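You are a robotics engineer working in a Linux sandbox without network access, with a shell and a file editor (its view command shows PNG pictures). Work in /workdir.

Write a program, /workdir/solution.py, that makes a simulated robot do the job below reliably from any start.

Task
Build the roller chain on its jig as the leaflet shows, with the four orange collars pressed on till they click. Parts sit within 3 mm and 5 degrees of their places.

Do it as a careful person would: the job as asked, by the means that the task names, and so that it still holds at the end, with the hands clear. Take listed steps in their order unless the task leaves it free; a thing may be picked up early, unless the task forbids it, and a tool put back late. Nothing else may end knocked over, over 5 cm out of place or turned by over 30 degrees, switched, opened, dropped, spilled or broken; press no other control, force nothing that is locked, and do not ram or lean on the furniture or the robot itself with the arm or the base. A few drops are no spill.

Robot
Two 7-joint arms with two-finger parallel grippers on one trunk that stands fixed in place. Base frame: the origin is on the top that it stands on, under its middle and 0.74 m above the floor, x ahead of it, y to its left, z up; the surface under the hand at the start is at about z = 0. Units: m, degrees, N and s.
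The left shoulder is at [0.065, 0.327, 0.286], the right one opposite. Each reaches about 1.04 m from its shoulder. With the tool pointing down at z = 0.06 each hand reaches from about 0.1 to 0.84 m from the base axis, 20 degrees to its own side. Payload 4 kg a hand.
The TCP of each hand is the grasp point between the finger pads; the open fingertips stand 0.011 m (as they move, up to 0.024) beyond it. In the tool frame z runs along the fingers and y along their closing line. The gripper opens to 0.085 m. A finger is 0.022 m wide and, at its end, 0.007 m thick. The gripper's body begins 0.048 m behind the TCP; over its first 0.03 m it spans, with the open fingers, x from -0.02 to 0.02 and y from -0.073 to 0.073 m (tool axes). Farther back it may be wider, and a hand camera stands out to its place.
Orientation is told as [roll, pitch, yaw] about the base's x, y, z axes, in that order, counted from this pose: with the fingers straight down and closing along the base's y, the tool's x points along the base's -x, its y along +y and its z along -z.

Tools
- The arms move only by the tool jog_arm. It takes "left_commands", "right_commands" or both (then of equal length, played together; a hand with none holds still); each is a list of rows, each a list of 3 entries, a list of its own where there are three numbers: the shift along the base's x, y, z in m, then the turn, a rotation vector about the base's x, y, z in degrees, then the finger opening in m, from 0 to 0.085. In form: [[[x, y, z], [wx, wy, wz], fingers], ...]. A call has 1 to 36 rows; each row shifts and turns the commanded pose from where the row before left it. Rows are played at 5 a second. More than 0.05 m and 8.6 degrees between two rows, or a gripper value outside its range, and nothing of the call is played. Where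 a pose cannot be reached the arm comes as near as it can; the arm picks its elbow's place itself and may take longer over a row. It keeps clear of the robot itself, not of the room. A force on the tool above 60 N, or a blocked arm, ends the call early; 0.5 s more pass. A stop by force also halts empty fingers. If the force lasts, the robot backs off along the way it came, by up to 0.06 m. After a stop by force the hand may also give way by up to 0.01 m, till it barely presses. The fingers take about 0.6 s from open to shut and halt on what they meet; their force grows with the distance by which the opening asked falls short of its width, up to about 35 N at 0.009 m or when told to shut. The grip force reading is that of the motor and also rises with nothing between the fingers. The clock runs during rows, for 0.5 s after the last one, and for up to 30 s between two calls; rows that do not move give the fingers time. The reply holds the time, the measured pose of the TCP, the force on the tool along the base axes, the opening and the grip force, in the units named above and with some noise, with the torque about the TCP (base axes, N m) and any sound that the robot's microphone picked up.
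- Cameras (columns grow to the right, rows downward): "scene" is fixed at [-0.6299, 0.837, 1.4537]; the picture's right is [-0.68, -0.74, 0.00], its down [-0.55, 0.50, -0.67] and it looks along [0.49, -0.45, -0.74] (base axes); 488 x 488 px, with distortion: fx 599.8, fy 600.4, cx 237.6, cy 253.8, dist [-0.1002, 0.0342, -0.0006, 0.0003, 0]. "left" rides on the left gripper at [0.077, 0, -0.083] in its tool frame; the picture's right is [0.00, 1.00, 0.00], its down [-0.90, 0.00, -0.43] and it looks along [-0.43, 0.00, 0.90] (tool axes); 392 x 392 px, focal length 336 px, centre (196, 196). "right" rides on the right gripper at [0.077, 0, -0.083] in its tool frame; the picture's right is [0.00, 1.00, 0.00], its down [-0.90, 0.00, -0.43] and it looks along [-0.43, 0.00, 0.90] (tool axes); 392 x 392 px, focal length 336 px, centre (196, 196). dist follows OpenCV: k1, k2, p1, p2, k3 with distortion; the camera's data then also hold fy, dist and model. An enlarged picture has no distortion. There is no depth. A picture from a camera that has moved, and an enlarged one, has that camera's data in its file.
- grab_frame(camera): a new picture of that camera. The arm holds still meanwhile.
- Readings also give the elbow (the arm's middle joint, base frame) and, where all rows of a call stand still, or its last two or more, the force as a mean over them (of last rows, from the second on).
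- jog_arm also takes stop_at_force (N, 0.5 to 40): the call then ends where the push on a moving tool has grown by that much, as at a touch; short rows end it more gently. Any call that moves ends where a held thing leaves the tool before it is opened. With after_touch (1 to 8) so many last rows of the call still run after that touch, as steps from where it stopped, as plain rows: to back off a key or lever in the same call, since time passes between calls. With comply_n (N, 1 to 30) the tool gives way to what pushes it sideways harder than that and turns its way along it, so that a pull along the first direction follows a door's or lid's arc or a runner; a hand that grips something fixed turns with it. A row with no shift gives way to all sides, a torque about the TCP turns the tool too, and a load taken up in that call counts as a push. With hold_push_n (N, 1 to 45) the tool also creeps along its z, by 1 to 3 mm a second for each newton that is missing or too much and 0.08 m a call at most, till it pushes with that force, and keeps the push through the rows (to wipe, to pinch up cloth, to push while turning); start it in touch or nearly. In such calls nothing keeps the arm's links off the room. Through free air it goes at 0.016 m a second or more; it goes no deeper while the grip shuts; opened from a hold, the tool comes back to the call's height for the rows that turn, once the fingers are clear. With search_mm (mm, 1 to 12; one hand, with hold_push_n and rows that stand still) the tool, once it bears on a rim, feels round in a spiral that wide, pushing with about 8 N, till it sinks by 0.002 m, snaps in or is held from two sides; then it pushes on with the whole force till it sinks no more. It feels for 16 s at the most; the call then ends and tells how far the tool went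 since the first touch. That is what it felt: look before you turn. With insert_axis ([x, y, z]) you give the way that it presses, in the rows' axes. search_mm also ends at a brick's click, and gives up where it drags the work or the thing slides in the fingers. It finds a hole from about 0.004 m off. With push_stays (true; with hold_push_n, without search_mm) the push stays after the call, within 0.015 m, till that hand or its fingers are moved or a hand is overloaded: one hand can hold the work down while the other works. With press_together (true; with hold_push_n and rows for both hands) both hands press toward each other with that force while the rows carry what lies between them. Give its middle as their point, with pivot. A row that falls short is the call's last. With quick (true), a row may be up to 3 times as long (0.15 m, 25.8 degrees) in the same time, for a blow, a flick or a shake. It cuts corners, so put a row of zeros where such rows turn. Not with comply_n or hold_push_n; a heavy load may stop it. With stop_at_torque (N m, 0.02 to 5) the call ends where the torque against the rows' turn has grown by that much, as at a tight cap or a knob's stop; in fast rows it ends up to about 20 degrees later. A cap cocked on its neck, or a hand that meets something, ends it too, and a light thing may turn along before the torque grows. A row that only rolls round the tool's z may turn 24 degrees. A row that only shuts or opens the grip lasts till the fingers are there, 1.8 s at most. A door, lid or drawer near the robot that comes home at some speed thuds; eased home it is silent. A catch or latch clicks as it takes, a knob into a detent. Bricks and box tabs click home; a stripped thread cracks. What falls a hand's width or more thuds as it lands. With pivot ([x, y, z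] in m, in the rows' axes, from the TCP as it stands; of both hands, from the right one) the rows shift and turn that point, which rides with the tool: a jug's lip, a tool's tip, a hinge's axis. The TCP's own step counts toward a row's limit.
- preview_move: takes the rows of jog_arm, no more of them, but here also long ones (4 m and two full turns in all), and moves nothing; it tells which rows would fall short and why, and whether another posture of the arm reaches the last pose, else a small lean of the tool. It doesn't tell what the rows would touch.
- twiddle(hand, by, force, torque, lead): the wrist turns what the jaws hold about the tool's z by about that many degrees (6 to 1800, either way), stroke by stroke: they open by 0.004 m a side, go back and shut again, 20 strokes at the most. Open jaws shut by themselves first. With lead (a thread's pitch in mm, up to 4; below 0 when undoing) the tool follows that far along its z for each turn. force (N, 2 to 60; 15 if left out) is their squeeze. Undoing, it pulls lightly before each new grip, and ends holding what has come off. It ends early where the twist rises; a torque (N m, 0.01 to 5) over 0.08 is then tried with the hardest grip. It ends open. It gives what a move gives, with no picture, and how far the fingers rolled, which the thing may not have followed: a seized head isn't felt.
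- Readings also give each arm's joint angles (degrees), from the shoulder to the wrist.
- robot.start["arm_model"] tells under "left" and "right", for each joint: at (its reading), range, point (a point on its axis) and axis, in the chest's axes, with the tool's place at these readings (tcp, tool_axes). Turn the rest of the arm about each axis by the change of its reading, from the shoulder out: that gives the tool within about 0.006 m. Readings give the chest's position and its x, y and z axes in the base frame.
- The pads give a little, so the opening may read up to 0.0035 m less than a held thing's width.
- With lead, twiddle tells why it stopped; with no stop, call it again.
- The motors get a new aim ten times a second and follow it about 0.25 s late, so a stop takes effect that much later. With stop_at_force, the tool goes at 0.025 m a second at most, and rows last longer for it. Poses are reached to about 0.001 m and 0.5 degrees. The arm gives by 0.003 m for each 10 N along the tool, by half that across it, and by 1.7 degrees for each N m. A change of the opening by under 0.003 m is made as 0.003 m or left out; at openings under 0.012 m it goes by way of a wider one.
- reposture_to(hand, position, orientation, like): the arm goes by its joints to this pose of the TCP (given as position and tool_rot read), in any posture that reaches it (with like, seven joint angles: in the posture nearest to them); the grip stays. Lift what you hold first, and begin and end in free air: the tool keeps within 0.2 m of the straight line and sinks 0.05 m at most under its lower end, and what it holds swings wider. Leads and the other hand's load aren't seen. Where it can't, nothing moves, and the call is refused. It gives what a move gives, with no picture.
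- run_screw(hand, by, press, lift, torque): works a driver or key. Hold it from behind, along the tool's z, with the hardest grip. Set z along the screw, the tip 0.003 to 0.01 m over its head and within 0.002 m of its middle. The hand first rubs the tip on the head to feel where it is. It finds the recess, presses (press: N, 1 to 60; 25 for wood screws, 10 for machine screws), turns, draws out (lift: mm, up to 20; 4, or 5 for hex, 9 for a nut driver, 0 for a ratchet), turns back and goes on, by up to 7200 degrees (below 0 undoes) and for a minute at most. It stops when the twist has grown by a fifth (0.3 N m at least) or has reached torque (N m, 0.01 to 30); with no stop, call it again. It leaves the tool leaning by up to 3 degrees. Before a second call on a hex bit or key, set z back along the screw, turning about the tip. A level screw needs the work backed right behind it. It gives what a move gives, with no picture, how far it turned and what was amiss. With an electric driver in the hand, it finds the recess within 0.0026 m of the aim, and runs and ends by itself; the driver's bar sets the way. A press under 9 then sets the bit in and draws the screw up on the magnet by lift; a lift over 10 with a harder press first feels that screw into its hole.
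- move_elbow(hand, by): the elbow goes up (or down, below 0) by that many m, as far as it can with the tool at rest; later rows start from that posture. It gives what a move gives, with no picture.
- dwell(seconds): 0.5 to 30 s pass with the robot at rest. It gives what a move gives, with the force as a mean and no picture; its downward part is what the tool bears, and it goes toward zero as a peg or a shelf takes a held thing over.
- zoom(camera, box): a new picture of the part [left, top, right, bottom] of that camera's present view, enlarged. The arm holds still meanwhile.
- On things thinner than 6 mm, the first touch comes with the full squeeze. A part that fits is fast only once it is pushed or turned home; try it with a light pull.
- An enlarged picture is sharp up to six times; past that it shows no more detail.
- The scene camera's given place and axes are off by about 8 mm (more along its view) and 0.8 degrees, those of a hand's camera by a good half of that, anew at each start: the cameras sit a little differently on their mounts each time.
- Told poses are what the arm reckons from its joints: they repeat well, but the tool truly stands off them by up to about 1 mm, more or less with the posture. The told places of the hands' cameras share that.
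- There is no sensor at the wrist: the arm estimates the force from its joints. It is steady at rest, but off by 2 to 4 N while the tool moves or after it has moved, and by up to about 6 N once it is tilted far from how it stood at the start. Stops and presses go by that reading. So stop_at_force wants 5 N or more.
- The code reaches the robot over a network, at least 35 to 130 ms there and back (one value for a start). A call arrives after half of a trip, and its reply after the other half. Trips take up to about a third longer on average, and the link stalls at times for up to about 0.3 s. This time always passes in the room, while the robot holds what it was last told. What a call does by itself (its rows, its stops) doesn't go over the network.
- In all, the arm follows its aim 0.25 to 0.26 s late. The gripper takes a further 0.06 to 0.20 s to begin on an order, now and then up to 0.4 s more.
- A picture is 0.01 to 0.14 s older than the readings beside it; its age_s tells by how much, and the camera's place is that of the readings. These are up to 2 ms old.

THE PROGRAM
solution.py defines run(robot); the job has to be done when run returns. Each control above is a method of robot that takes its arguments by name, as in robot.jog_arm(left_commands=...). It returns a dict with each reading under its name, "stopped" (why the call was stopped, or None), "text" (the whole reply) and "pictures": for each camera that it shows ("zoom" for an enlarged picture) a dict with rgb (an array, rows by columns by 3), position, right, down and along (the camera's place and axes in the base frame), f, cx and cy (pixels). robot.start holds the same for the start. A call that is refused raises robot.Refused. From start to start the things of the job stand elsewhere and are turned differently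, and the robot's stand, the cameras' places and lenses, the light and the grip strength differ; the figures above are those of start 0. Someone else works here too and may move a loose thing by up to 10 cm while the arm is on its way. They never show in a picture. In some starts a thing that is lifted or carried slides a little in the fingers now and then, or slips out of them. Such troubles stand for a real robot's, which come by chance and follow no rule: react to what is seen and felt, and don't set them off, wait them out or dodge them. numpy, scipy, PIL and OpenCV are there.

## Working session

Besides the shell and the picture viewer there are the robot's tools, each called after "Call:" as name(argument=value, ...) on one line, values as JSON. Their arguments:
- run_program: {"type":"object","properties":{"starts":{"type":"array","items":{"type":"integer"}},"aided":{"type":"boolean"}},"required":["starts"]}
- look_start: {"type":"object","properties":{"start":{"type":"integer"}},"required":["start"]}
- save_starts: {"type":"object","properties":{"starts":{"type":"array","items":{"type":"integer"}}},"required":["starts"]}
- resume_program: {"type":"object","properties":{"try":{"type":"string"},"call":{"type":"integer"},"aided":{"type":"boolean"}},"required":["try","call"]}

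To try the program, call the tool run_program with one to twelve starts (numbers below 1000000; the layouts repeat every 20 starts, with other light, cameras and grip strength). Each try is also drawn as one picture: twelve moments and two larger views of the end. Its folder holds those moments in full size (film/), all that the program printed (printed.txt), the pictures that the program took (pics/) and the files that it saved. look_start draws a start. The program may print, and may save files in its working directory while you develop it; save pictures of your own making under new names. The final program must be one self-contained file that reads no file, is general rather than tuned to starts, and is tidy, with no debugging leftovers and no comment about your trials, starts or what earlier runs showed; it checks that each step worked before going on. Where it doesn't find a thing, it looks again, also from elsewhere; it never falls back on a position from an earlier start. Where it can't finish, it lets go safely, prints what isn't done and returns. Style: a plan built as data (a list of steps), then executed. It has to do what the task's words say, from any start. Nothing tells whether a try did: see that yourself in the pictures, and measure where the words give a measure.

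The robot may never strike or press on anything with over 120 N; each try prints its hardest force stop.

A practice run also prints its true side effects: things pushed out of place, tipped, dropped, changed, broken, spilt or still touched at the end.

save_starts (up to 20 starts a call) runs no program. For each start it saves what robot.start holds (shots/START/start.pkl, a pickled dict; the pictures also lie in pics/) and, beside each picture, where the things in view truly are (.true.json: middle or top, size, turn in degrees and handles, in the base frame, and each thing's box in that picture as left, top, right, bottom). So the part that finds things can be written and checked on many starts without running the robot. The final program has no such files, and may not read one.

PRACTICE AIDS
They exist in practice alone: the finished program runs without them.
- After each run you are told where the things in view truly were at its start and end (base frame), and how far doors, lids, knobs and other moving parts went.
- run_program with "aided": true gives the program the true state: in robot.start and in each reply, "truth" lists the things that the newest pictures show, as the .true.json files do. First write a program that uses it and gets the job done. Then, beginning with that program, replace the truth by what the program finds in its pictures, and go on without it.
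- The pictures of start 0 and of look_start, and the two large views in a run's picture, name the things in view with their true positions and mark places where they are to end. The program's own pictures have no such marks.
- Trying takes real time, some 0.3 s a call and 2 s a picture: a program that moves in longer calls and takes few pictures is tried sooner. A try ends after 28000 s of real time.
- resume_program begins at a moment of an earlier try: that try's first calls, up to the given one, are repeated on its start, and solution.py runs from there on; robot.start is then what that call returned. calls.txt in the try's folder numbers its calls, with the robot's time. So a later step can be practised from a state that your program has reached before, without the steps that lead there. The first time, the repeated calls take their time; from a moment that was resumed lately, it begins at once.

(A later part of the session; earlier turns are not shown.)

Call:
run_program(starts=[60,62,64,65,67,69,75,78], aided=true)

```text
start 60: the program ran to its end; ended at 944 s after 439 calls; force stops 0; side effects: none; picture: runs/024_start60/film.png
truly, at the start (base frame, m): chain jig middle [0.27, 0.12, 0.019], turned -90.0 degrees; chain pin middle [0.404, 0.509, 0.034], turned -85.0 degrees; chain pin middle [0.408, 0.457, 0.034], turned -15.0 degrees; chain pin middle [0.413, 0.406, 0.034], turned 55.0 degrees; chain pin middle [0.417, 0.354, 0.034], turned 125.0 degrees; carrier peg middle [0.467, 0.472, 0.04], turned 95.0 degrees; carrier peg middle [0.473, 0.402, 0.04], turned 95.0 degrees; outer plate middle [0.153, -0.155, 0.022], turned -89.0 degrees; outer plate middle [0.154, -0.267, 0.022], turned -89.0 degrees; outer plate middle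 [0.213, -0.154, 0.022], turned -89.0 degrees; outer plate middle [0.214, -0.266, 0.022], turned -89.0 degrees; inner link middle [0.445, -0.002, 0.015], turned -117.0 degrees; inner link middle [0.31, -0.247, 0.015], turned -86.0 degrees; inner link middle [0.418, -0.162, 0.015], turned -128.0 degrees; snap collar middle [0.349, 0.505, 0.015], turned 95.0 degrees; snap collar middle [0.353, 0.453, 0.015], turned 95.0 degrees
truly, at the end (base frame, m): chain jig middle [0.27, 0.12, 0.019], turned -90.0 degrees; chain pin middle [0.27, 0.195, 0.042], turned -86.0 degrees; chain pin middle [0.27, 0.095, 0.042], turned -15.0 degrees; chain pin middle [0.27, 0.045, 0.042], turned 55.0 degrees; chain pin middle [0.27, 0.145, 0.042], turned 113.0 degrees; carrier peg middle [0.27, 0.195, 0.075], turned 96.0 degrees; carrier peg middle [0.27, 0.045, 0.075], turned 95.0 degrees; outer plate middle [0.27, 0.07, 0.059], turned -90.0 degrees; inner link middle [0.27, 0.22, 0.042], turned -90.0 degrees; inner link middle [0.27, 0.02, 0.042], turned -90.0 degrees; snap collar middle [0.27, 0.145, 0.067], turned 76.0 degrees; snap collar middle [0.27, 0.095, 0.067], turned 90.0 degrees; snap collar middle [0.27, 0.045, 0.067], turned 96.0 degrees; setting ring middle [0.39, -0.59, 0.009], turned -90.0 degrees; setting ring middle [0.27, -0.52, 0.009], turned -65.0 degrees; setting ring middle [0.37, -0.505, 0.009], turned -115.0 degrees
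lower plate 1-2: the left arm was stopped: INJECTED drop
collar 3: the collar did not go home

start 62: the program ran to its end; ended at 1172 s after 469 calls; force stops 0; side effects: none; picture: runs/024_start62/film.png
truly, at the start (base frame, m): chain jig middle [0.27, 0.22, 0.019], turned -90.0 degrees; chain pin middle [0.307, 0.615, 0.034], turned -115.0 degrees; chain pin middle [0.285, 0.567, 0.034], turned -45.0 degrees; chain pin middle [0.262, 0.52, 0.034], turned 25.0 degrees; chain pin middle [0.24, 0.473, 0.034], turned 95.0 degrees; carrier peg middle [0.343, 0.55, 0.04], turned 65.0 degrees; carrier peg middle [0.313, 0.487, 0.04], turned 65.0 degrees; outer plate middle [0.14, -0.083, 0.022], turned -59.0 degrees; outer plate middle [0.197, -0.18, 0.022], turned -59.0 degrees; outer plate middle [0.192, -0.053, 0.022], turned -59.0 degrees; outer plate middle [0.249, -0.149, 0.022], turned -59.0 degrees; inner link middle [0.349, -0.039, 0.015], turned -95.0 degrees; inner link middle [0.366, -0.154, 0.015], turned -106.0 degrees; inner link middle [0.466, -0.113, 0.015], turned -88.0 degrees; snap collar middle [0.257, 0.638, 0.015], turned 65.0 degrees; snap collar middle [0.235, 0.591, 0.015], turned 65.0 degrees
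truly, at the end (base frame, m): chain jig middle [0.27, 0.22, 0.019], turned -90.0 degrees; carrier peg middle [0.27, 0.295, 0.075], turned 5.0 degrees; carrier peg middle [0.269, 0.145, 0.075], turned 65.0 degrees; outer plate middle [0.27, 0.27, 0.059], turned 90.0 degrees; outer plate middle [0.27, 0.17, 0.059], turned -90.0 degrees; outer plate middle [0.27, 0.27, 0.025], turned 90.0 degrees; outer plate middle [0.27, 0.17, 0.025], turned -90.0 degrees; inner link middle [0.27, 0.32, 0.042], turned 90.0 degrees; inner link middle [0.27, 0.12, 0.042], turned -90.0 degrees; inner link middle [0.27, 0.22, 0.042], turned 90.0 degrees; snap collar middle [0.27, 0.245, 0.067], turned -72.0 degrees; snap collar middle [0.27, 0.295, 0.067], turned 154.0 degrees; snap collar middle [0.27, 0.195, 0.067], turned 78.0 degrees; snap collar middle [0.27, 0.145, 0.067], turned 66.0 degrees; pin board middle [0.274, 0.544, 0.018], turned -115.0 degrees; setting ring middle [0.39, -0.49, 0.009], turned -90.0 degrees
pin 3: the left arm was stopped: INJECTED drop
pin 4: the pin is not where it was
pin 4: the pin is not where it was
inner link A-1: the right arm was stopped: stopped in row 8 (right hand): the held thing left the tool; the commanded pose is now the measured one
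collar 1: the collar has turned in the fingers

start 64: the program ran to its end; ended at 1461 s after 547 calls; force stops 0; side effects: none; picture: runs/024_start64/film.png
truly, at the start (base frame, m): chain jig middle [0.27, 0.02, 0.019], turned -90.0 degrees; chain pin middle [0.374, 0.414, 0.034], turned -123.0 degrees; chain pin middle [0.346, 0.37, 0.034], turned -53.0 degrees; chain pin middle [0.318, 0.327, 0.034], turned 17.0 degrees; chain pin middle [0.289, 0.283, 0.034], turned 87.0 degrees; carrier peg middle [0.401, 0.345, 0.04], turned 57.0 degrees; carrier peg middle [0.363, 0.286, 0.04], turned 57.0 degrees; outer plate middle [0.185, -0.253, 0.022], turned -89.0 degrees; outer plate middle [0.188, -0.365, 0.022], turned -89.0 degrees; outer plate middle [0.245, -0.251, 0.022], turned -89.0 degrees; outer plate middle [0.248, -0.363, 0.022], turned -89.0 degrees; inner link middle [0.334, -0.23, 0.015], turned -116.0 degrees; inner link middle [0.357, -0.356, 0.015], turned -84.0 degrees; inner link middle [0.426, -0.258, 0.015], turned -113.0 degrees; snap collar middle [0.328, 0.444, 0.015], turned 57.0 degrees; snap collar middle [0.3, 0.4, 0.015], turned 57.0 degrees
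truly, at the end (base frame, m): chain jig middle [0.27, 0.02, 0.019], turned -90.0 degrees; carrier peg middle [0.27, -0.055, 0.075], turned 56.0 degrees; carrier peg middle [0.27, 0.095, 0.075], turned -110.0 degrees; outer plate middle [0.27, -0.03, 0.059], turned -90.0 degrees; outer plate middle [0.27, 0.07, 0.059], turned 90.0 degrees; outer plate middle [0.27, -0.03, 0.025], turned -90.0 degrees; inner link middle [0.27, 0.02, 0.042], turned 90.0 degrees; inner link middle [0.27, 0.12, 0.042], turned -90.0 degrees; inner link middle [0.27, -0.08, 0.042], turned -90.0 degrees; snap collar middle [0.27, -0.005, 0.067], turned 57.0 degrees; snap collar middle [0.27, 0.045, 0.067], turned 57.0 degrees; snap collar middle [0.27, 0.095, 0.067], turned 57.0 degrees; snap collar middle [0.27, -0.055, 0.067], turned 72.0 degrees; setting ring middle [0.37, -0.605, 0.009], turned -115.0 degrees; setting ring middle [0.27, -0.62, 0.009], turned -65.0 degrees; setting ring middle [0.35, -0.51, 0.009], turned -40.0 degrees
pin 1: the left arm was stopped: INJECTED drop
inner link 2-3: the left arm was stopped: INJECTED drop
inner link 4-B: the right arm was stopped: INJECTED drop
upper plate 1-2: the right arm was stopped: INJECTED drop
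collar 1: the right arm was stopped: INJECTED drop
peg 4: the left arm was stopped: INJECTED drop

start 65: the program ran to its end; ended at 1460 s after 593 calls; force stops 0; side effects: none; picture: runs/024_start65/film.png
truly, at the start (base frame, m): chain jig middle [0.27, 0.32, 0.019], turned -90.0 degrees; chain pin middle [0.198, 0.742, 0.034], turned -62.0 degrees; chain pin middle [0.223, 0.697, 0.034], turned 8.0 degrees; chain pin middle [0.247, 0.651, 0.034], turned 78.0 degrees; chain pin middle [0.272, 0.605, 0.034], turned 148.0 degrees; carrier peg middle [0.271, 0.733, 0.04], turned 118.0 degrees; carrier peg middle [0.304, 0.671, 0.04], turned 118.0 degrees; outer plate middle [0.256, 0.075, 0.022], turned -71.0 degrees; outer plate middle [0.292, -0.031, 0.022], turned -71.0 degrees; inner link middle [0.39, 0.086, 0.015], turned -103.0 degrees; inner link middle [0.384, -0.102, 0.015], turned -119.0 degrees; inner link middle [0.534, 0.045, 0.015], turned -59.0 degrees; snap collar middle [0.15, 0.716, 0.015], turned 118.0 degrees; snap collar middle [0.174, 0.671, 0.015], turned 118.0 degrees; snap collar middle [0.199, 0.625, 0.015], turned 118.0 degrees; snap collar middle [0.224, 0.579, 0.015], turned 118.0 degrees
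truly, at the end (base frame, m): chain jig middle [0.27, 0.32, 0.019], turned -90.0 degrees; chain pin middle [0.27, 0.345, 0.042], turned -61.0 degrees; chain pin middle [0.27, 0.295, 0.042], turned -86.0 degrees; chain pin middle [0.27, 0.245, 0.042], turned 66.0 degrees; chain pin middle [0.27, 0.395, 0.042], turned 77.0 degrees; carrier peg middle [0.27, 0.245, 0.075], turned 117.0 degrees; carrier peg middle [0.27, 0.395, 0.075], turned 92.0 degrees; outer plate middle [0.27, 0.37, 0.025], turned 90.0 degrees; outer plate middle [0.27, 0.37, 0.059], turned 90.0 degrees; outer plate middle [0.27, 0.27, 0.025], turned -90.0 degrees; outer plate middle [0.27, 0.27, 0.059], turned 90.0 degrees; inner link middle [0.27, 0.22, 0.042], turned -90.0 degrees; inner link middle [0.27, 0.32, 0.042], turned 90.0 degrees; inner link middle [0.27, 0.42, 0.042], turned 90.0 degrees; snap collar middle [0.27, 0.245, 0.067], turned -61.0 degrees; snap collar middle [0.27, 0.395, 0.067], turned 13.0 degrees
pin 3: the left arm was stopped: INJECTED drop
lower plate 3-4: the right arm was stopped: stopped in row 6 (right hand): the held thing left the tool; the commanded pose is now the measured one
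inner link A-1: the left arm was stopped: INJECTED drop
inner link 2-3: the right arm was stopped: INJECTED drop
inner link 2-3: the right arm does not reach the inner link
inner link 2-3: the right arm does not reach the inner link
inner link 4-B: the inner link is not where it was
collar 1: the left arm was stopped: INJECTED drop
collar 4: reposture_to was refused: it found no way there; nothing moved
peg 1: the left arm was stopped: INJECTED drop

start 67: the program ran to its end; ended at 1235 s after 469 calls; force stops 2, the hardest at 75 N; side effects: none; picture: runs/024_start67/film.png
truly, at the start (base frame, m): chain jig middle [0.27, 0.02, 0.019], turned -90.0 degrees; chain pin middle [0.362, 0.449, 0.034], turned -82.0 degrees; chain pin middle [0.369, 0.397, 0.034], turned -12.0 degrees; chain pin middle [0.376, 0.346, 0.034], turned 58.0 degrees; chain pin middle [0.383, 0.294, 0.034], turned 128.0 degrees; carrier peg middle [0.427, 0.414, 0.04], turned 98.0 degrees; carrier peg middle [0.436, 0.345, 0.04], turned 98.0 degrees; outer plate middle [0.177, -0.228, 0.022], turned -86.0 degrees; outer plate middle [0.185, -0.34, 0.022], turned -86.0 degrees; outer plate middle [0.237, -0.224, 0.022], turned -86.0 degrees; outer plate middle [0.245, -0.336, 0.022], turned -86.0 degrees; inner link middle [0.37, -0.214, 0.015], turned -105.0 degrees; inner link middle [0.39, -0.33, 0.015], turned -100.0 degrees; inner link middle [0.518, -0.295, 0.015], turned -119.0 degrees; snap collar middle [0.307, 0.442, 0.015], turned 98.0 degrees; snap collar middle [0.314, 0.39, 0.015], turned 98.0 degrees
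truly, at the end (base frame, m): chain jig middle [0.27, 0.02, 0.019], turned -90.0 degrees; chain pin middle [0.27, 0.095, 0.042], turned -14.0 degrees; chain pin middle [0.27, 0.045, 0.042], turned 59.0 degrees; chain pin middle [0.27, -0.055, 0.042], turned 98.0 degrees; carrier peg middle [0.27, 0.095, 0.075], turned 171.0 degrees; carrier peg middle [0.27, -0.055, 0.075], turned 97.0 degrees; outer plate middle [0.27, -0.03, 0.059], turned -90.0 degrees; outer plate middle [0.27, 0.07, 0.059], turned 90.0 degrees; outer plate middle [0.27, -0.03, 0.025], turned -90.0 degrees; outer plate middle [0.27, 0.07, 0.025], turned -90.0 degrees; inner link middle [0.27, -0.08, 0.042], turned -90.0 degrees; inner link middle [0.27, 0.12, 0.042], turned -90.0 degrees; inner link middle [0.27, 0.02, 0.042], turned 90.0 degrees; snap collar middle [0.27, -0.005, 0.067], turned 97.0 degrees; snap collar middle [0.27, 0.045, 0.067], turned 98.0 degrees; snap collar middle [0.27, 0.095, 0.067], turned 97.0 degrees
peg 4: the left arm was stopped: INJECTED drop
peg 4: the right arm does not come up from the bench
peg 4: the right arm was stopped: stopped in row 11 (right hand): the force on the tool passed its limit at 67 N (the readings are from after the stop); the commanded pose is now the measured one
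peg 4: the right arm does not come up from the bench
peg 4: the right arm was stopped: stopped in row 23 (right hand): the force on the tool passed its limit at 75 N (the readings are from after the stop); the commanded pose is now the measured one

start 69: the program ran to its end; ended at 1227 s after 466 calls; force stops 0; side effects: none; picture: runs/024_start69/film.png
truly, at the start (base frame, m): chain jig middle [0.27, 0.02, 0.019], turned -90.0 degrees; chain pin middle [0.305, 0.431, 0.034], turned -78.0 degrees; chain pin middle [0.316, 0.38, 0.034], turned -8.0 degrees; chain pin middle [0.327, 0.329, 0.034], turned 62.0 degrees; chain pin middle [0.338, 0.278, 0.034], turned 132.0 degrees; carrier peg middle [0.372, 0.401, 0.04], turned 102.0 degrees; carrier peg middle [0.387, 0.333, 0.04], turned 102.0 degrees; outer plate middle [0.174, -0.256, 0.022], turned -71.0 degrees; outer plate middle [0.211, -0.361, 0.022], turned -71.0 degrees; outer plate middle [0.23, -0.236, 0.022], turned -71.0 degrees; outer plate middle [0.268, -0.341, 0.022], turned -71.0 degrees; inner link middle [0.384, -0.136, 0.015], turned -119.0 degrees; inner link middle [0.385, -0.354, 0.015], turned -70.0 degrees; inner link middle [0.531, -0.203, 0.015], turned -93.0 degrees; snap collar middle [0.251, 0.419, 0.015], turned 102.0 degrees; snap collar middle [0.262, 0.368, 0.015], turned 102.0 degrees
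truly, at the end (base frame, m): chain jig middle [0.27, 0.02, 0.019], turned -90.0 degrees; chain pin middle [0.27, 0.095, 0.042], turned -83.0 degrees; carrier peg middle [0.27, 0.095, 0.075], turned 103.0 degrees; carrier peg middle [0.27, -0.055, 0.075], turned 102.0 degrees; outer plate middle [0.27, 0.07, 0.059], turned -90.0 degrees; outer plate middle [0.27, -0.03, 0.059], turned 90.0 degrees; outer plate middle [0.27, 0.07, 0.025], turned 89.0 degrees; outer plate middle [0.27, -0.03, 0.025], turned 90.0 degrees; inner link middle [0.27, -0.08, 0.042], turned -90.0 degrees; inner link middle [0.27, 0.12, 0.042], turned -90.0 degrees; inner link middle [0.27, 0.02, 0.042], turned 90.0 degrees; snap collar middle [0.27, 0.045, 0.067], turned 101.0 degrees; snap collar middle [0.27, 0.095, 0.067], turned 102.0 degrees; snap collar middle [0.27, -0.005, 0.067], turned 102.0 degrees; snap collar middle [0.27, -0.055, 0.067], turned 100.0 degrees; setting ring middle [0.37, -0.605, 0.009], turned -115.0 degrees
pin 1: the left arm was stopped: INJECTED drop
pin 3: the left arm was stopped: INJECTED drop
collar 1: the right arm was stopped: INJECTED drop

start 75: the program ran to its end; ended at 1476 s after 639 calls; force stops 0; side effects: none; picture: runs/024_start75/film.png
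truly, at the start (base frame, m): chain jig middle [0.22, 0.07, 0.019], turned -90.0 degrees; chain pin middle [0.286, 0.465, 0.034], turned -83.0 degrees; chain pin middle [0.292, 0.414, 0.034], turned -13.0 degrees; chain pin middle [0.298, 0.362, 0.034], turned 57.0 degrees; chain pin middle [0.304, 0.31, 0.034], turned 127.0 degrees; carrier peg middle [0.351, 0.429, 0.04], turned 97.0 degrees; carrier peg middle [0.359, 0.36, 0.04], turned 97.0 degrees; outer plate middle [0.167, -0.233, 0.022], turned -71.0 degrees; outer plate middle [0.224, -0.213, 0.022], turned -71.0 degrees; outer plate middle [0.26, -0.319, 0.022], turned -71.0 degrees; inner link middle [0.348, -0.108, 0.015], turned -93.0 degrees; inner link middle [0.333, -0.34, 0.015], turned -94.0 degrees; inner link middle [0.423, -0.26, 0.015], turned -89.0 degrees; snap collar middle [0.232, 0.459, 0.015], turned 97.0 degrees; snap collar middle [0.238, 0.407, 0.015], turned 97.0 degrees; snap collar middle [0.244, 0.356, 0.015], turned 97.0 degrees
truly, at the end (base frame, m): chain jig middle [0.22, 0.07, 0.019], turned -90.0 degrees; chain pin middle [0.22, 0.045, 0.042], turned 123.0 degrees; carrier peg middle [0.351, 0.429, 0.04], turned 97.0 degrees; carrier peg middle [0.359, 0.36, 0.04], turned 97.0 degrees; outer plate middle [0.22, 0.12, 0.025], turned -90.0 degrees; outer plate middle [0.22, 0.02, 0.025], turned -90.0 degrees; outer plate middle [0.271, -0.204, 0.018], turned -161.0 degrees; outer plate middle [0.22, 0.12, 0.059], turned -90.0 degrees; inner link middle [0.22, 0.17, 0.042], turned -90.0 degrees; inner link middle [0.22, -0.03, 0.042], turned -90.0 degrees; inner link middle [0.22, 0.07, 0.042], turned -90.0 degrees; snap collar middle [0.232, 0.459, 0.015], turned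 97.0 degrees; snap collar middle [0.238, 0.407, 0.015], turned 97.0 degrees; snap collar middle [0.244, 0.356, 0.015], turned 97.0 degrees; snap collar middle [0.25, 0.304, 0.015], turned 97.0 degrees; setting ring middle [0.32, -0.555, 0.009], turned -115.0 degrees
lower plate 1-2: the fingers do not hold the outer plate
lower plate 1-2: the outer plate is not where it was
lower plate 3-4: the right arm was stopped: stopped in row 6 (right hand): the held thing left the tool; the commanded pose is now the measured one
lower plate 3-4: the outer plate did not go home
lower plate 3-4: the outer plate did not go home
lower plate 3-4: the outer plate did not go home
lower plate 3-4: the fingers do not hold the outer plate
inner link A-1: the inner link is not where it was
upper plate 3-4: the outer plate is not where it was
upper plate 3-4: no outer plate is known that an arm can take
upper plate 3-4: no outer plate is known that an arm can take
upper plate 3-4: no outer plate is known that an arm can take
upper plate 3-4: no outer plate is known that an arm can take
upper plate 3-4: no outer plate is known that an arm can take
upper plate 3-4: no outer plate is known that an arm can take
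upper plate 3-4: no outer plate is known that an arm can take
upper plate 3-4: no outer plate is known that an arm can take
upper plate 3-4: no outer plate is known that an arm can take
upper plate 3-4: no outer plate is known that an arm can take
upper plate 3-4: no outer plate is known that an arm can take
TROUBLE upper plate 3-4 could not be put in place

start 78: the program ran to its end; ended at 1136 s after 411 calls; force stops 0; side effects: none; picture: runs/024_start78/film.png
truly, at the start (base frame, m): chain jig middle [0.27, 0.32, 0.019], turned -90.0 degrees; chain pin middle [0.292, 0.701, 0.034], turned -80.0 degrees; chain pin middle [0.301, 0.65, 0.034], turned -10.0 degrees; chain pin middle [0.31, 0.599, 0.034], turned 60.0 degrees; chain pin middle [0.319, 0.548, 0.034], turned 130.0 degrees; carrier peg middle [0.359, 0.669, 0.04], turned 100.0 degrees; carrier peg middle [0.371, 0.6, 0.04], turned 100.0 degrees; outer plate middle [0.137, 0.038, 0.022], turned -70.0 degrees; outer plate middle [0.175, -0.067, 0.022], turned -70.0 degrees; outer plate middle [0.194, 0.058, 0.022], turned -70.0 degrees; outer plate middle [0.231, -0.047, 0.022], turned -70.0 degrees; inner link middle [0.374, 0.197, 0.015], turned -108.0 degrees; inner link middle [0.371, 0.078, 0.015], turned -95.0 degrees; inner link middle [0.379, -0.024, 0.015], turned -70.0 degrees; snap collar middle [0.238, 0.692, 0.015], turned 100.0 degrees; snap collar middle [0.247, 0.641, 0.015], turned 100.0 degrees
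truly, at the end (base frame, m): chain jig middle [0.27, 0.32, 0.019], turned -90.0 degrees; chain pin middle [0.27, 0.345, 0.042], turned -123.0 degrees; chain pin middle [0.27, 0.295, 0.042], turned 6.0 degrees; chain pin middle [0.27, 0.395, 0.042], turned 54.0 degrees; chain pin middle [0.27, 0.245, 0.042], turned 25.0 degrees; carrier peg middle [0.359, 0.669, 0.04], turned 100.0 degrees; carrier peg middle [0.371, 0.6, 0.04], turned 100.0 degrees; outer plate middle [0.137, 0.038, 0.022], turned -70.0 degrees; outer plate middle [0.237, 0.071, 0.002], turned -74.0 degrees; outer plate middle [0.27, 0.27, 0.025], turned -90.0 degrees; outer plate middle [0.27, 0.37, 0.025], turned 90.0 degrees; inner link middle [0.27, 0.42, 0.042], turned -90.0 degrees; inner link middle [0.27, 0.32, 0.042], turned 90.0 degrees; inner link middle [0.27, 0.22, 0.042], turned 90.0 degrees; snap collar middle [0.238, 0.692, 0.015], turned 100.0 degrees; snap collar middle [0.247, 0.641, 0.015], turned 100.0 degrees
pin 2: the left arm was stopped: INJECTED drop
pin 3: the left arm was stopped: INJECTED drop
inner link 4-B: the left arm was stopped: INJECTED drop
upper plate 1-2: the right arm was stopped: INJECTED drop
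upper plate 1-2: the right arm does not reach the outer plate
upper plate 1-2: the fingers met something beside the outer plate
upper plate 1-2: the fingers met something beside the outer plate
upper plate 1-2: the fingers met something beside the outer plate
upper plate 1-2: the right arm does not reach the outer plate
upper plate 1-2: the fingers met something beside the outer plate
upper plate 1-2: the fingers met something beside the outer plate
upper plate 1-2: the fingers met something beside the outer plate
upper plate 1-2: the fingers met something beside the outer plate
upper plate 1-2: the fingers met something beside the outer plate
upper plate 1-2: the fingers met something beside the outer plate
TROUBLE upper plate 1-2 could not be put in place
```

```bash
cd /workdir && ls && wc -l src/*.py && ls runs | tail -20 && cat lg.sh sm.sh mk.sh mkfinal.sh body.py
```

```text
__pycache__
body.py
body_drop.py
body_exp.py
devlib.py
e1.py
e2.py
e3.py
ed.py
k2.py
kin.py
layouts.json
lg.sh
mk.sh
mkfinal.sh
mkres.py
mont.py
off.py
pics
plates_near.py
runs
shots
sm.sh
solution.py
src
src_bak_1
src_bak_2
src_bak_3
start0
t1.py
t10.py
t11.py
t12.py
t13.py
t14.py
t15.py
t16.py
t17.py
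t18.py
t19.py
t2.py
t20.py
t21.py
t22.py
t23.py
t24.py
t25.py
t26.py
t27.py
t28.py
t29.py
t3.py
t30.py
t4.py
t5.py
t6.py
t7.py
t8.py
t9.py
tmp
    96 src/a_head.py
   159 src/b_shapes.py
   193 src/c_parts.py
   481 src/d_vision.py
    88 src/dev.py
   220 src/e_arm.py
   300 src/f_job.py
    27 src/g_plan.py
   471 src/h_work.py
    13 src/z_run.py
  2048 total
022_start48
022_start49
023_start50
023_start51
023_start52
023_start53
023_start54
023_start55
023_start56
023_start57
023_start58
023_start59
024_start60
024_start62
024_start64
024_start65
024_start67
024_start69
024_start75
024_start78
#!/bin/sh
# lg.sh run 'from step' 'to step'
sed -n "/STEP $2/,/STEP $3/p" runs/$1/log.txt | grep -v "posture" | sed 's/the commanded pose.*|//; s/np.float64//g; s/  */ /g' | cut -c1-${4:-190}
#!/bin/sh
for r in runs/$1_start*; do l=$r/log.txt; echo "== ${r#runs/}: $(grep -o 'DONE\|TROUBLE\|CRASH' $l) retries $(grep -c RETRY $l) snaps $(grep -c snap $l) press $(grep -c PRESS $l) clearing $(grep -c clearing $l) search $(grep -c ' search ' $l) miss $(grep -c ' miss ' $l) | $(grep -o 'grasp [0-9.]* [a-z]' $l | sed 's/grasp //; s/\.[0-9] //' | tr '\n' ' ')| cpu $(tail -1 $l | awk '{printf "%d", $NF}')"; done
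#!/bin/sh
cd /workdir && cat src/[a-y]_*.py src/dev.py ${1:-body.py} > solution.py && python3 -m py_compile solution.py && echo built
#!/bin/sh
cd /workdir && cat src/[a-y]_*.py src/z_run.py | grep -v '#dev$' > solution.py && python3 -m py_compile solution.py && awk 'length > 120 {print FILENAME": "FNR": "length}' solution.py && grep -n 'log(\|mm(\|truth' solution.py; wc -l solution.py; python3 -m pyflakes solution.py 2>/dev/null; echo built final
def run(robot):
    import resource, traceback
    robot = Spy(robot)
    job = Job(robot)
    rng = np.random.default_rng(int(abs(robot.start['left_joint angles'][0] * 10 + robot.start['right_joint angles'][1] * 1000)) + SEED + int(robot.start['pictures']['scene']['rgb'].sum()))
    fetch = job.fetch
    def faulty(step):
        fetch(step)
        if step.name in drops:
            drops.remove(step.name)
            _N['drop'] = int(rng.integers(0, 14)), min(WIDE_OPEN, job.grip.width + 0.014)
    job.fetch = faulty
    drops = {step.name for step in PLAN if rng.random() < DROPS}
    try:
        job.prepare()
        for index, step in enumerate(PLAN):
            save_state(job, index)
            job.carry_out(step)
        log('DONE')
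    except Trouble as t:
        log('TROUBLE', t); print('TROUBLE', t)
    except Exception:
        log('CRASH', traceback.format_exc()); print('CRASH')
    job.withdraw()
    log('rss', resource.getrusage(resource.RUSAGE_SELF).ru_maxrss // 1024, 'cpu', time.process_time())
SEED, DROPS = 1, 0.2
```

```bash
cd /workdir && cat src/a_head.py src/b_shapes.py src/c_parts.py
```

```text
"""Builds the roller chain on its jig: pins, lower plates, inner links, upper plates, collars, pegs.

Parts are found and measured by fitting outline models to the hand cameras' pictures. Every part is
measured before the grip, again in the fingers, and once more in its seat before the next step begins.
Lengths are in m and angles in degrees; the tables of shapes are in mm.
"""
import contextlib
import functools
import itertools
import math
from collections import namedtuple

import cv2
import numpy as np
from scipy.spatial.transform import Rotation

MM = 0.001
UP = np.array([0.0, 0.0, 1.0])


class Trouble(Exception):
    """A move or a check that failed; the step that met it may try again."""


class Unreached(Trouble):
    """The arm did not come to where it was sent."""


# ---------------------------------------------------------------- geometry

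def turn(axis, degrees):
    """Rotation matrix about the axis 'x', 'y' or 'z'."""
    c, s = math.cos(math.radians(degrees)), math.sin(math.radians(degrees))
    return np.array({'x': [[1, 0, 0], [0, c, -s], [0, s, c]],
                     'y': [[c, 0, s], [0, 1, 0], [-s, 0, c]],
                     'z': [[c, -s, 0], [s, c, 0], [0, 0, 1]]}[axis], float)


def unit(v):
    return v / np.maximum(np.linalg.norm(v, axis=-1, keepdims=True), 1e-12)


def heading(v):
    return math.degrees(math.atan2(v[1], v[0]))


def level(yaw):
    """The horizontal unit vector with that heading."""
    return turn('z', yaw)[:, 0]


def wrap(angle, period=360.0):
    return (angle + period / 2) % period - period / 2


def apart(a, b):
    """Horizontal distance."""
    return math.hypot(a[0] - b[0], a[1] - b[1])


class Pose:
    """A rigid placement: rotation matrix R and origin t."""

    def __init__(self, t=(0, 0, 0), R=None):
        self.t = np.array(t, float)
        self.R = np.eye(3) if R is None else np.array(R, float)

    def __mul__(self, other):
        return Pose(self.t + self.R @ other.t, self.R @ other.R)

    def __call__(self, points):
        return np.asarray(points) @ self.R.T + self.t

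    def inverse(self):
        return Pose(-self.R.T @ self.t, self.R.T)

    def shifted(self, by):
        return Pose(self.t + by, self.R)

    def nudged(self, twist, axes):
        """Shifted by twist[:3] and turned about its origin by twist[3:] (radians), both in the given axes."""
        return Pose(self.t + axes @ twist[:3], Rotation.from_rotvec(axes @ twist[3:]).as_matrix() @ self.R)

    @property
    def yaw(self):
        return heading(self.R[:, 0])

    @property
    def tilt(self):
        return math.degrees(math.acos(np.clip(self.R[2, 2], -1, 1)))


def difference(start, goal):
    """The shift and the rotation vector that lead from one pose to another."""
    return goal.t - start.t, Rotation.from_matrix(goal.R @ start.R.T).as_rotvec(degrees=True)


# ---------------------------------------------------------------- shapes

def block(z0, z1, r, hx=0.0, hy=0.0, x=0.0, y=0.0):
    """An upright prism on a rectangle of half sizes hx, hy grown by r: a cylinder, a link plate or a box."""
    return np.array([x, y, hx, hy, r, z0, z1]) * MM


def rim(z, r, hx=0.0, hy=0.0, x=0.0):
    """A level edge with the outline of a block."""
    return block(z, z, r, hx, hy, x)


def rim_points(shape, spacing):
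    """Points and tangents along a rim."""
    x, y, hx, hy, r, z, _ = shape
    points, tangents = [], []
    corners = np.array([[hx, hy], [-hx, hy], [-hx, -hy], [hx, -hy]])
    for k in range(4):
        n = max(3, round(r * math.pi / 2 / spacing)) if r else 0
        a = (k + (np.arange(n) + 0.5) / max(n, 1)) * math.pi / 2
        points.append(corners[k] + r * np.c_[np.cos(a), np.sin(a)])
        tangents.append(np.c_[-np.sin(a), np.cos(a)])
        side = corners[(k + 1) % 4] - corners[k]
        n = round(np.linalg.norm(side) / spacing / 2)
        share = (np.arange(n)[:, None] + 0.5) / max(n, 1)
        points.append(corners[k] + r * level(90 * (k + 1))[:2] + share * side)
        tangents.append(np.tile(unit(side), (n, 1)))
    points, tangents = np.vstack(points) + (x, y), np.vstack(tangents)
    return np.c_[points, np.full(len(points), z)], np.c_[tangents, np.zeros(len(points))]


def flank_points(shape, eye, spacing):
    """Points and tangents along the two upright lines where a block's side turns away from the eye."""
    x, y, hx, hy, r, z0, z1 = shape
    corners = np.array([[hx, hy], [-hx, hy], [-hx, -hy], [hx, -hy]]) + (x, y) - eye[:2]
    reach = np.linalg.norm(corners, axis=1)
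    n = int((z1 - z0) / spacing / 1.5)
    if n < 2 or reach.min() < r + 2 * MM:
        return np.zeros((0, 3)), np.zeros((0, 3))
    middle = math.atan2(y - eye[1], x - eye[0])
    bearing = wrap(np.arctan2(corners[:, 1], corners[:, 0]) - middle, 2 * math.pi)
    points = []
    for sign in (1, -1):
        graze = bearing + sign * np.arcsin(r / reach)
        k = np.argmax(sign * graze)
        foot = eye[:2] + math.sqrt(reach[k] ** 2 - r * r) * level(math.degrees(middle + graze[k]))[:2]
        points.append(np.c_[np.tile(foot, (n, 1)), z0 + (np.arange(n) + 0.5) / n * (z1 - z0)])
    return np.vstack(points), np.tile(UP, (2 * n, 1))


def outside(flat, shape):
    """Signed level distance of points from a block's outline."""
    x, y, hx, hy, r = shape[:5]
    beyond = np.abs(flat - (x, y)) - (hx, hy)
    return np.linalg.norm(beyond.clip(0), axis=-1) + beyond.max(-1).clip(None, 0) - r


class Shape:
    """Solid blocks, and the rims and flanks that show as edges in a picture."""

    def __init__(self, blocks, rims=(), flanks=(), spacing=1.2 * MM):
        self.blocks, self.rims, self.flanks, self.spacing = list(blocks), list(rims), list(flanks), spacing
        sampled = [rim_points(shape, spacing) for shape in rims] or [(np.zeros((0, 3)),) * 2]
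        self.points, self.tangents = (np.vstack(part) for part in zip(*sampled))
        extents = np.array([[b[0] + s * (b[2] + b[4]), b[1] + s * (b[3] + b[4]), b[5 if s < 0 else 6]]
                            for b in self.blocks for s in (-1, 1)])
        self.corners = np.array(list(itertools.product(*zip(extents.min(0), extents.max(0)))))
        self.middle, self.size = self.corners.mean(0), np.ptp(self.corners, axis=0)

    @classmethod
    def of(cls, members):
        """One shape made of several, each given with its place."""
        return cls(*([item + (x, y, 0, 0, 0, z, z) for shape, (x, y, z) in members for item in getattr(shape, name)]
                     for name in ('blocks', 'rims', 'flanks')), spacing=0.8 * MM)

    def edges(self, eye):
        parts = [(self.points, self.tangents)] + [flank_points(b, eye, self.spacing) for b in self.flanks]
        return tuple(np.vstack(part) for part in zip(*parts))

    def hides(self, points, eye, grow):
        """Which points lie behind the blocks, grown by so much, as seen from the eye."""
        hidden = np.zeros(len(points), bool)
        rays = eye - points
        rays[np.abs(rays) < 1e-9] = 1e-9
        for shape in self.blocks:
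            x, y, hx, hy, r, z0, z1 = shape
            low = np.array([x - hx - r, y - hy - r, z0]) - grow
            high = np.array([x + hx + r, y + hy + r, z1]) + grow
            a, b = (low - points) / rays, (high - points) / rays
            enter, leave = np.minimum(a, b).max(1).clip(0), np.maximum(a, b).min(1).clip(None, 1)
            k = np.flatnonzero((enter < leave) & ~hidden)
            if len(k):
                steps = enter[k, None] + (leave - enter)[k, None] * np.linspace(0.02, 0.98, 9)
                hidden[k] = outside(points[k, None, :2] + steps[..., None] * rays[k, None, :2], shape).min(1) < grow
        return hidden

    def distances(self, points):
        """How far the points are from the blocks; below zero for those inside."""
        heights = points[:, 2]
        return np.min([np.maximum(outside(points[:, :2], b), np.maximum(b[5] - heights, heights - b[6]))
                       for b in self.blocks], axis=0)

    def skin(self):
        """Points on the sides of the blocks, closer together on the thin ones."""
        points = []
        for shape in self.blocks:
            spacing = np.clip(min(shape[2:4]) + shape[4], 4 * MM, 12 * MM)
            ring = rim_points(shape, spacing / 2)[0]
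            for z in np.linspace(shape[5], shape[6], 2 + int((shape[6] - shape[5]) / spacing)):
                points.append(np.c_[ring[:, :2], np.full(len(ring), z)])
        return np.vstack(points)


Body = namedtuple('Body', 'shape pose')
PAD = 11 * MM  # half the width of a finger


def clearance(body, others):
    """Least distance between a body and the others."""
    points = body.pose(body.shape.skin)
    return min((other.shape.distances(other.pose.inverse()(points)).min() for other in others), default=math.inf)


def height_range(body):
    heights = body.pose(body.shape.skin)[:, 2]
    return heights.min(), heights.max()


def fingertip(opening):
    """How far the fingertips stand beyond the TCP."""
    return 0.024 - 0.057 + math.sqrt(0.057 ** 2 - (opening / 2 - 0.006) ** 2)


@functools.lru_cache(maxsize=None)
def hand_shape(opening_mm, with_fingers, with_palm):
    """In the tool frame: the fingers, and the palm, which is the gripper's body with the camera and the wrist."""
    half, tip = opening_mm / 2, fingertip(opening_mm * MM) / MM
    finger_blocks = [part for s in (1, -1) for part in (
        block(tip - 40, tip, 0.5, PAD / MM - 0.5, 3.4, y=s * (half + 3.9)),
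        block(tip - 46, tip - 6, 0.5, 8.5, 3, y=s * (half + 10.5)),
        block(-80, tip - 40, 2, 15, 16, y=s * (half + 18)))]
    palm_blocks = [block(-100, -46, 4, 15, min(73, half + 52)), block(-350, -97, 46),
                   block(-125, -80, 3, 11, 17, x=-42), block(-120, -82, 3, 27, 19, x=68),
                   block(-220, -128, 10, 12, 36, x=58)]
    return Shape(finger_blocks * with_fingers + palm_blocks * with_palm)


def fingers(tool, opening):
    return Body(hand_shape(round(opening / MM), True, False), tool)


def palm(tool):
    return Body(hand_shape(40, False, True), tool)


def hand(tool, opening):
    return Body(hand_shape(round(opening / MM), True, True), tool)


# ---------------------------------------------------------------- the things of the job

def is_dim(r, g, b):
    return (np.maximum(np.maximum(r, g), b) < 105) & (g < 1.25 * r + 12)


def is_dark(r, g, b):
    return is_dim(r, g, b) & (r < 1.3 * b + 12)


def is_orange(r, g, b):
    glaring = (r > 242) & (r > 1.13 * g) & (r > 1.45 * b)
    return (r > 1.33 * g) & (r > 1.6 * b) & (r > 55) | glaring


def is_blue(r, g, b):
    return (b > 1.3 * g) & (b > 1.5 * r) & (b > 50)


def is_brass(r, g, b):
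    golden, glaring = (g > 0.68 * r) & (g > 1.8 * b), (g > 0.86 * r) & ((g > 1.3 * b) | (g > 205))
    return (r > 0.85 * g) & (g > 55) & (golden | glaring)


def is_steel(r, g, b):
    return (r > 0.68 * np.maximum(g, b)) & (b > 0.75 * r) & (g > 50)


def is_paper(r, g, b):
    return (r > 0.78 * np.maximum(g, b)) & (b > 0.72 * r) & (g > 125)


def is_wood(r, g, b):
    return (r > 1.1 * g) & (g > 1.1 * b)


def is_table(r, g, b):
    return (r < 0.72 * g) & (g > 35)


def ring(radius, z, count=8):
    return np.array([radius * level(360 * k / count) + z * UP for k in range(count)]) * MM


def row(z):
    return np.array([[x, y, z] for x in (-12, 0, 12) for y in (-7, 7)]) * MM


def stalk(z0, z1):
    return np.linspace(z0 * UP, z1 * UP, 6) * MM


def ears(z):
    return np.array([[x, 0, z] for x in (-8.5, -7.5, 7.5, 8.5)]) * MM


class Kind:
    """A kind of part, with its origin in the middle of its foot and its own x along its length.

    marks: colour tests, each with the spots that pass it; lying_marks, if other, when the part is on its side.
    rests: heights of the foot where it is laid out. tilts: about its x, at which it can rest on the table.
    widths: across its x and y, and its z if it can be gripped that way.
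    points: where it can be gripped, the best first. depth: how far the fingertips go beyond such a point.
    """

    def __init__(self, name, shape, marks, rests, tilts=(0,), widths=(0, 0), points=(), depth=0, lying_marks=None):
        self.name, self.shape, self.tilts = name, shape, tilts
        self.marks, self.lying_marks = marks, lying_marks or marks
        self.rests, self.widths, self.points, self.depth = (np.array(v) * MM for v in (rests, widths, points, depth))
        self.round = widths[0] == widths[1]
        self.height = shape.size[2]


PIN = Kind('pin', Shape(
    [block(0, 3.2, 5.9), block(3.3, 4.4, 9.4), block(4.4, 47.1, 5.9), block(48, 48, 0)],
    [rim(0, 5.2), rim(0, 3), rim(4.3, 9.52), rim(4.6, 6), rim(47.1, 6), rim(48, 5.2), rim(48, 3.03), rim(47.35, 2.45),
     rim(3.1, 9.52)],
    [block(6, 43, 6)], spacing=MM),
    [(is_dim, ring(7.8, 4.5))], rests=(10, 0), tilts=(0, 94, 180), widths=(12, 12),
    points=[(0, 0, 34), (0, 0, 22)], depth=14, lying_marks=[(is_steel, stalk(10, 40)), (is_dim, ears(3.7))])
PLATE = Kind('outer plate', Shape(
    [block(0, 4, 13.5, 25)],
    [rim(4, 13.7, 25), rim(4, 6.5, x=25), rim(4, 6.5, x=-25)], spacing=1.6 * MM),
    [(is_brass, row(4))], rests=(20, 10, 0), widths=(77.5, 28),
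    points=[(0, 0, 2), (18, 0, 2), (-18, 0, 2)], depth=5)
LINK = Kind('inner link', Shape(
    [block(0, 4.3, 13.8, 25), block(27.3, 30.9, 13.8, 25), block(4, 28, 13, x=25), block(4, 28, 13, x=-25)],
    [rim(30.9, 13.9, 25), rim(30.85, 6.6, x=25), rim(30.85, 6.6, x=-25), rim(0.5, 13.85, 25), rim(27.3, 13.82, 25),
     rim(4.3, 13.7, x=25), rim(4.3, 13.7, x=-25)],
    [block(5, 26.5, 13.5, x=25), block(5, 26.5, 13.5, x=-25)], spacing=1.6 * MM),
    [(is_dark, row(30))], rests=(0, 10), tilts=(0, 90), widths=(78, 28, 31),
    points=[(0, 0, 15), (18, 0, 15), (-18, 0, 15)], depth=13)
COLLAR = Kind('collar', Shape(
    [block(0, 8.3, 9.9), block(8.3, 9, 9.3)],
    [rim(9, 9.42), rim(8.34, 10), rim(0.5, 10), rim(9, 4.37), rim(0, 6.95), rim(0, 9.5)],
    [block(0.5, 8.3, 10)]),
    [(is_orange, ring(7, 6))], rests=(10, 0), tilts=(0, 90, 180), widths=(20, 20), points=[(0, 0, 4.5)], depth=3.3)
PEG = Kind('peg', Shape(
    [block(0, 23, 2.2), block(23, 50.9, 7.4), block(50.9, 53, 5.9)],
    [rim(53, 6), rim(50.9, 7.5), rim(22.9, 7.5)],
    [block(24, 50, 7.5), block(2, 22, 2.2)]),
    [(is_blue, ring(4.5, 44))], rests=(13,), tilts=(90, 180), widths=(15, 15),
    points=[(0, 0, 41), (0, 0, 31)], depth=13)
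POST = Kind('post', Shape(
    [block(0, 8.8, 11.9), block(8.8, 15.5, 5.6), block(15.5, 21, 3.7)],
    [rim(8.85, 12.05), rim(21, 3.74), rim(8.85, 5.7)],
    [block(9, 15.5, 5.68), block(0.5, 8.5, 12)]), [(is_steel, ring(9, 8.8))], rests=(18,))
SPIKE = Kind('spike', Shape(
    [block(0, 13, 2.2), block(13, 17.2, 0.7)],
    [rim(17.2, 0.77), rim(0.2, 2.3)], [block(0.5, 13, 2.27)], spacing=0.5 * MM),
    [(is_steel, ring(1, 8))], rests=(18,))
PARTS = (PIN, PLATE, LINK, COLLAR, PEG)

TABLE_COLOUR = (78, 126, 128)
TRAY_TOP = 10 * MM
SPACER = Shape([block(-12, 0, 0, 17, 8)])
PEG_HOLDER = Shape([block(0, 36, 0, 55, 14)])
JIG_TOP = 18 * MM
JIG_BAR = Shape([block(0, 18, 0, 160, 32)])
FIXTURES = {'post A': (POST, -125), 'spike 1': (SPIKE, -75), 'spike 2': (SPIKE, -25),
            'spike 3': (SPIKE, 25), 'spike 4': (SPIKE, 75), 'post B': (POST, 125)}
JIG_PEGS = Shape.of([(kind.shape, (along * MM, 0, JIG_TOP)) for kind, along in FIXTURES.values()])

STAND_WIDTH, STAND_SLANT = 0.42, 55
STAND_FACE = Shape([block(-12, 0, 0, 150, 212, x=150)])
STAND_BACK = Shape([block(0, 245, 0, 15, 212, x=185), block(0, 10, 0, 100, 212, x=100)])


class Part(namedtuple('Part', 'kind pose')):
    """One part in its place."""

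    @property
    def shape(self):
        return self.kind.shape

    @property
    def middle(self):
        return self.pose(self.shape.middle)

    @property
    def foot(self):
        return height_range(self)[0]

    @property
    def upright(self):
        return self.pose.tilt < 5

    @property
    def lying(self):
        return 45 < self.pose.tilt < 135

    @property
    def marks(self):
        marks = self.kind.lying_marks if self.lying else self.kind.marks
        return [(colour, self.pose(spots)) for colour, spots in marks]

    def shifted(self, by):
        return Part(self.kind, self.pose.shifted(by))

    def resting_on(self, z):
        return self.shifted((z - self.foot) * UP)

    def turned(self, R):
        """Turned about its middle."""
        return Part(self.kind, Pose(self.middle, R) * Pose(-self.middle) * self.pose)

    def reversed(self):
        """In the same place, with head and foot changed over."""
        return Part(self.kind, self.pose * Pose(self.kind.height * UP, turn('x', 180)))


def stances(kind, tilt, floor):
    """The part at that tilt on a floor, with its middle over the origin, at each yaw that makes a difference."""
    part = Part(kind, Pose(R=turn('x', tilt)))
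    part = part.shifted(-part.middle).resting_on(floor)
    yaws = range(0, 180, 6) if not kind.round else range(0, 360, 6) if tilt % 180 else [0]
    return [Part(kind, Pose(R=turn('z', yaw)) * part.pose) for yaw in yaws]


def overlap(part, other):
    """Whether two parts cover the same ground, so that only one of them can be real."""
    hulls = [cv2.convexHull((p.pose(p.shape.skin)[:, :2] / MM).astype(np.float32)) for p in (part, other)]
    return (apart(part.middle, other.middle) < 0.008
            or cv2.intersectConvexConvex(*hulls)[0] > 0.15 * min(map(cv2.contourArea, hulls)))


def clash(part, other):
    """Whether a part that seems to show is only another view of a known one, or would reach into it."""
    if part.kind is other.kind and apart(part.middle, other.middle) < 0.008:
        return abs(part.middle[2] - other.middle[2]) < 0.02
    return (other.shape.distances((other.pose.inverse() * part.pose)(part.shape.skin)) < -1.5 * MM).mean() > 0.08
```

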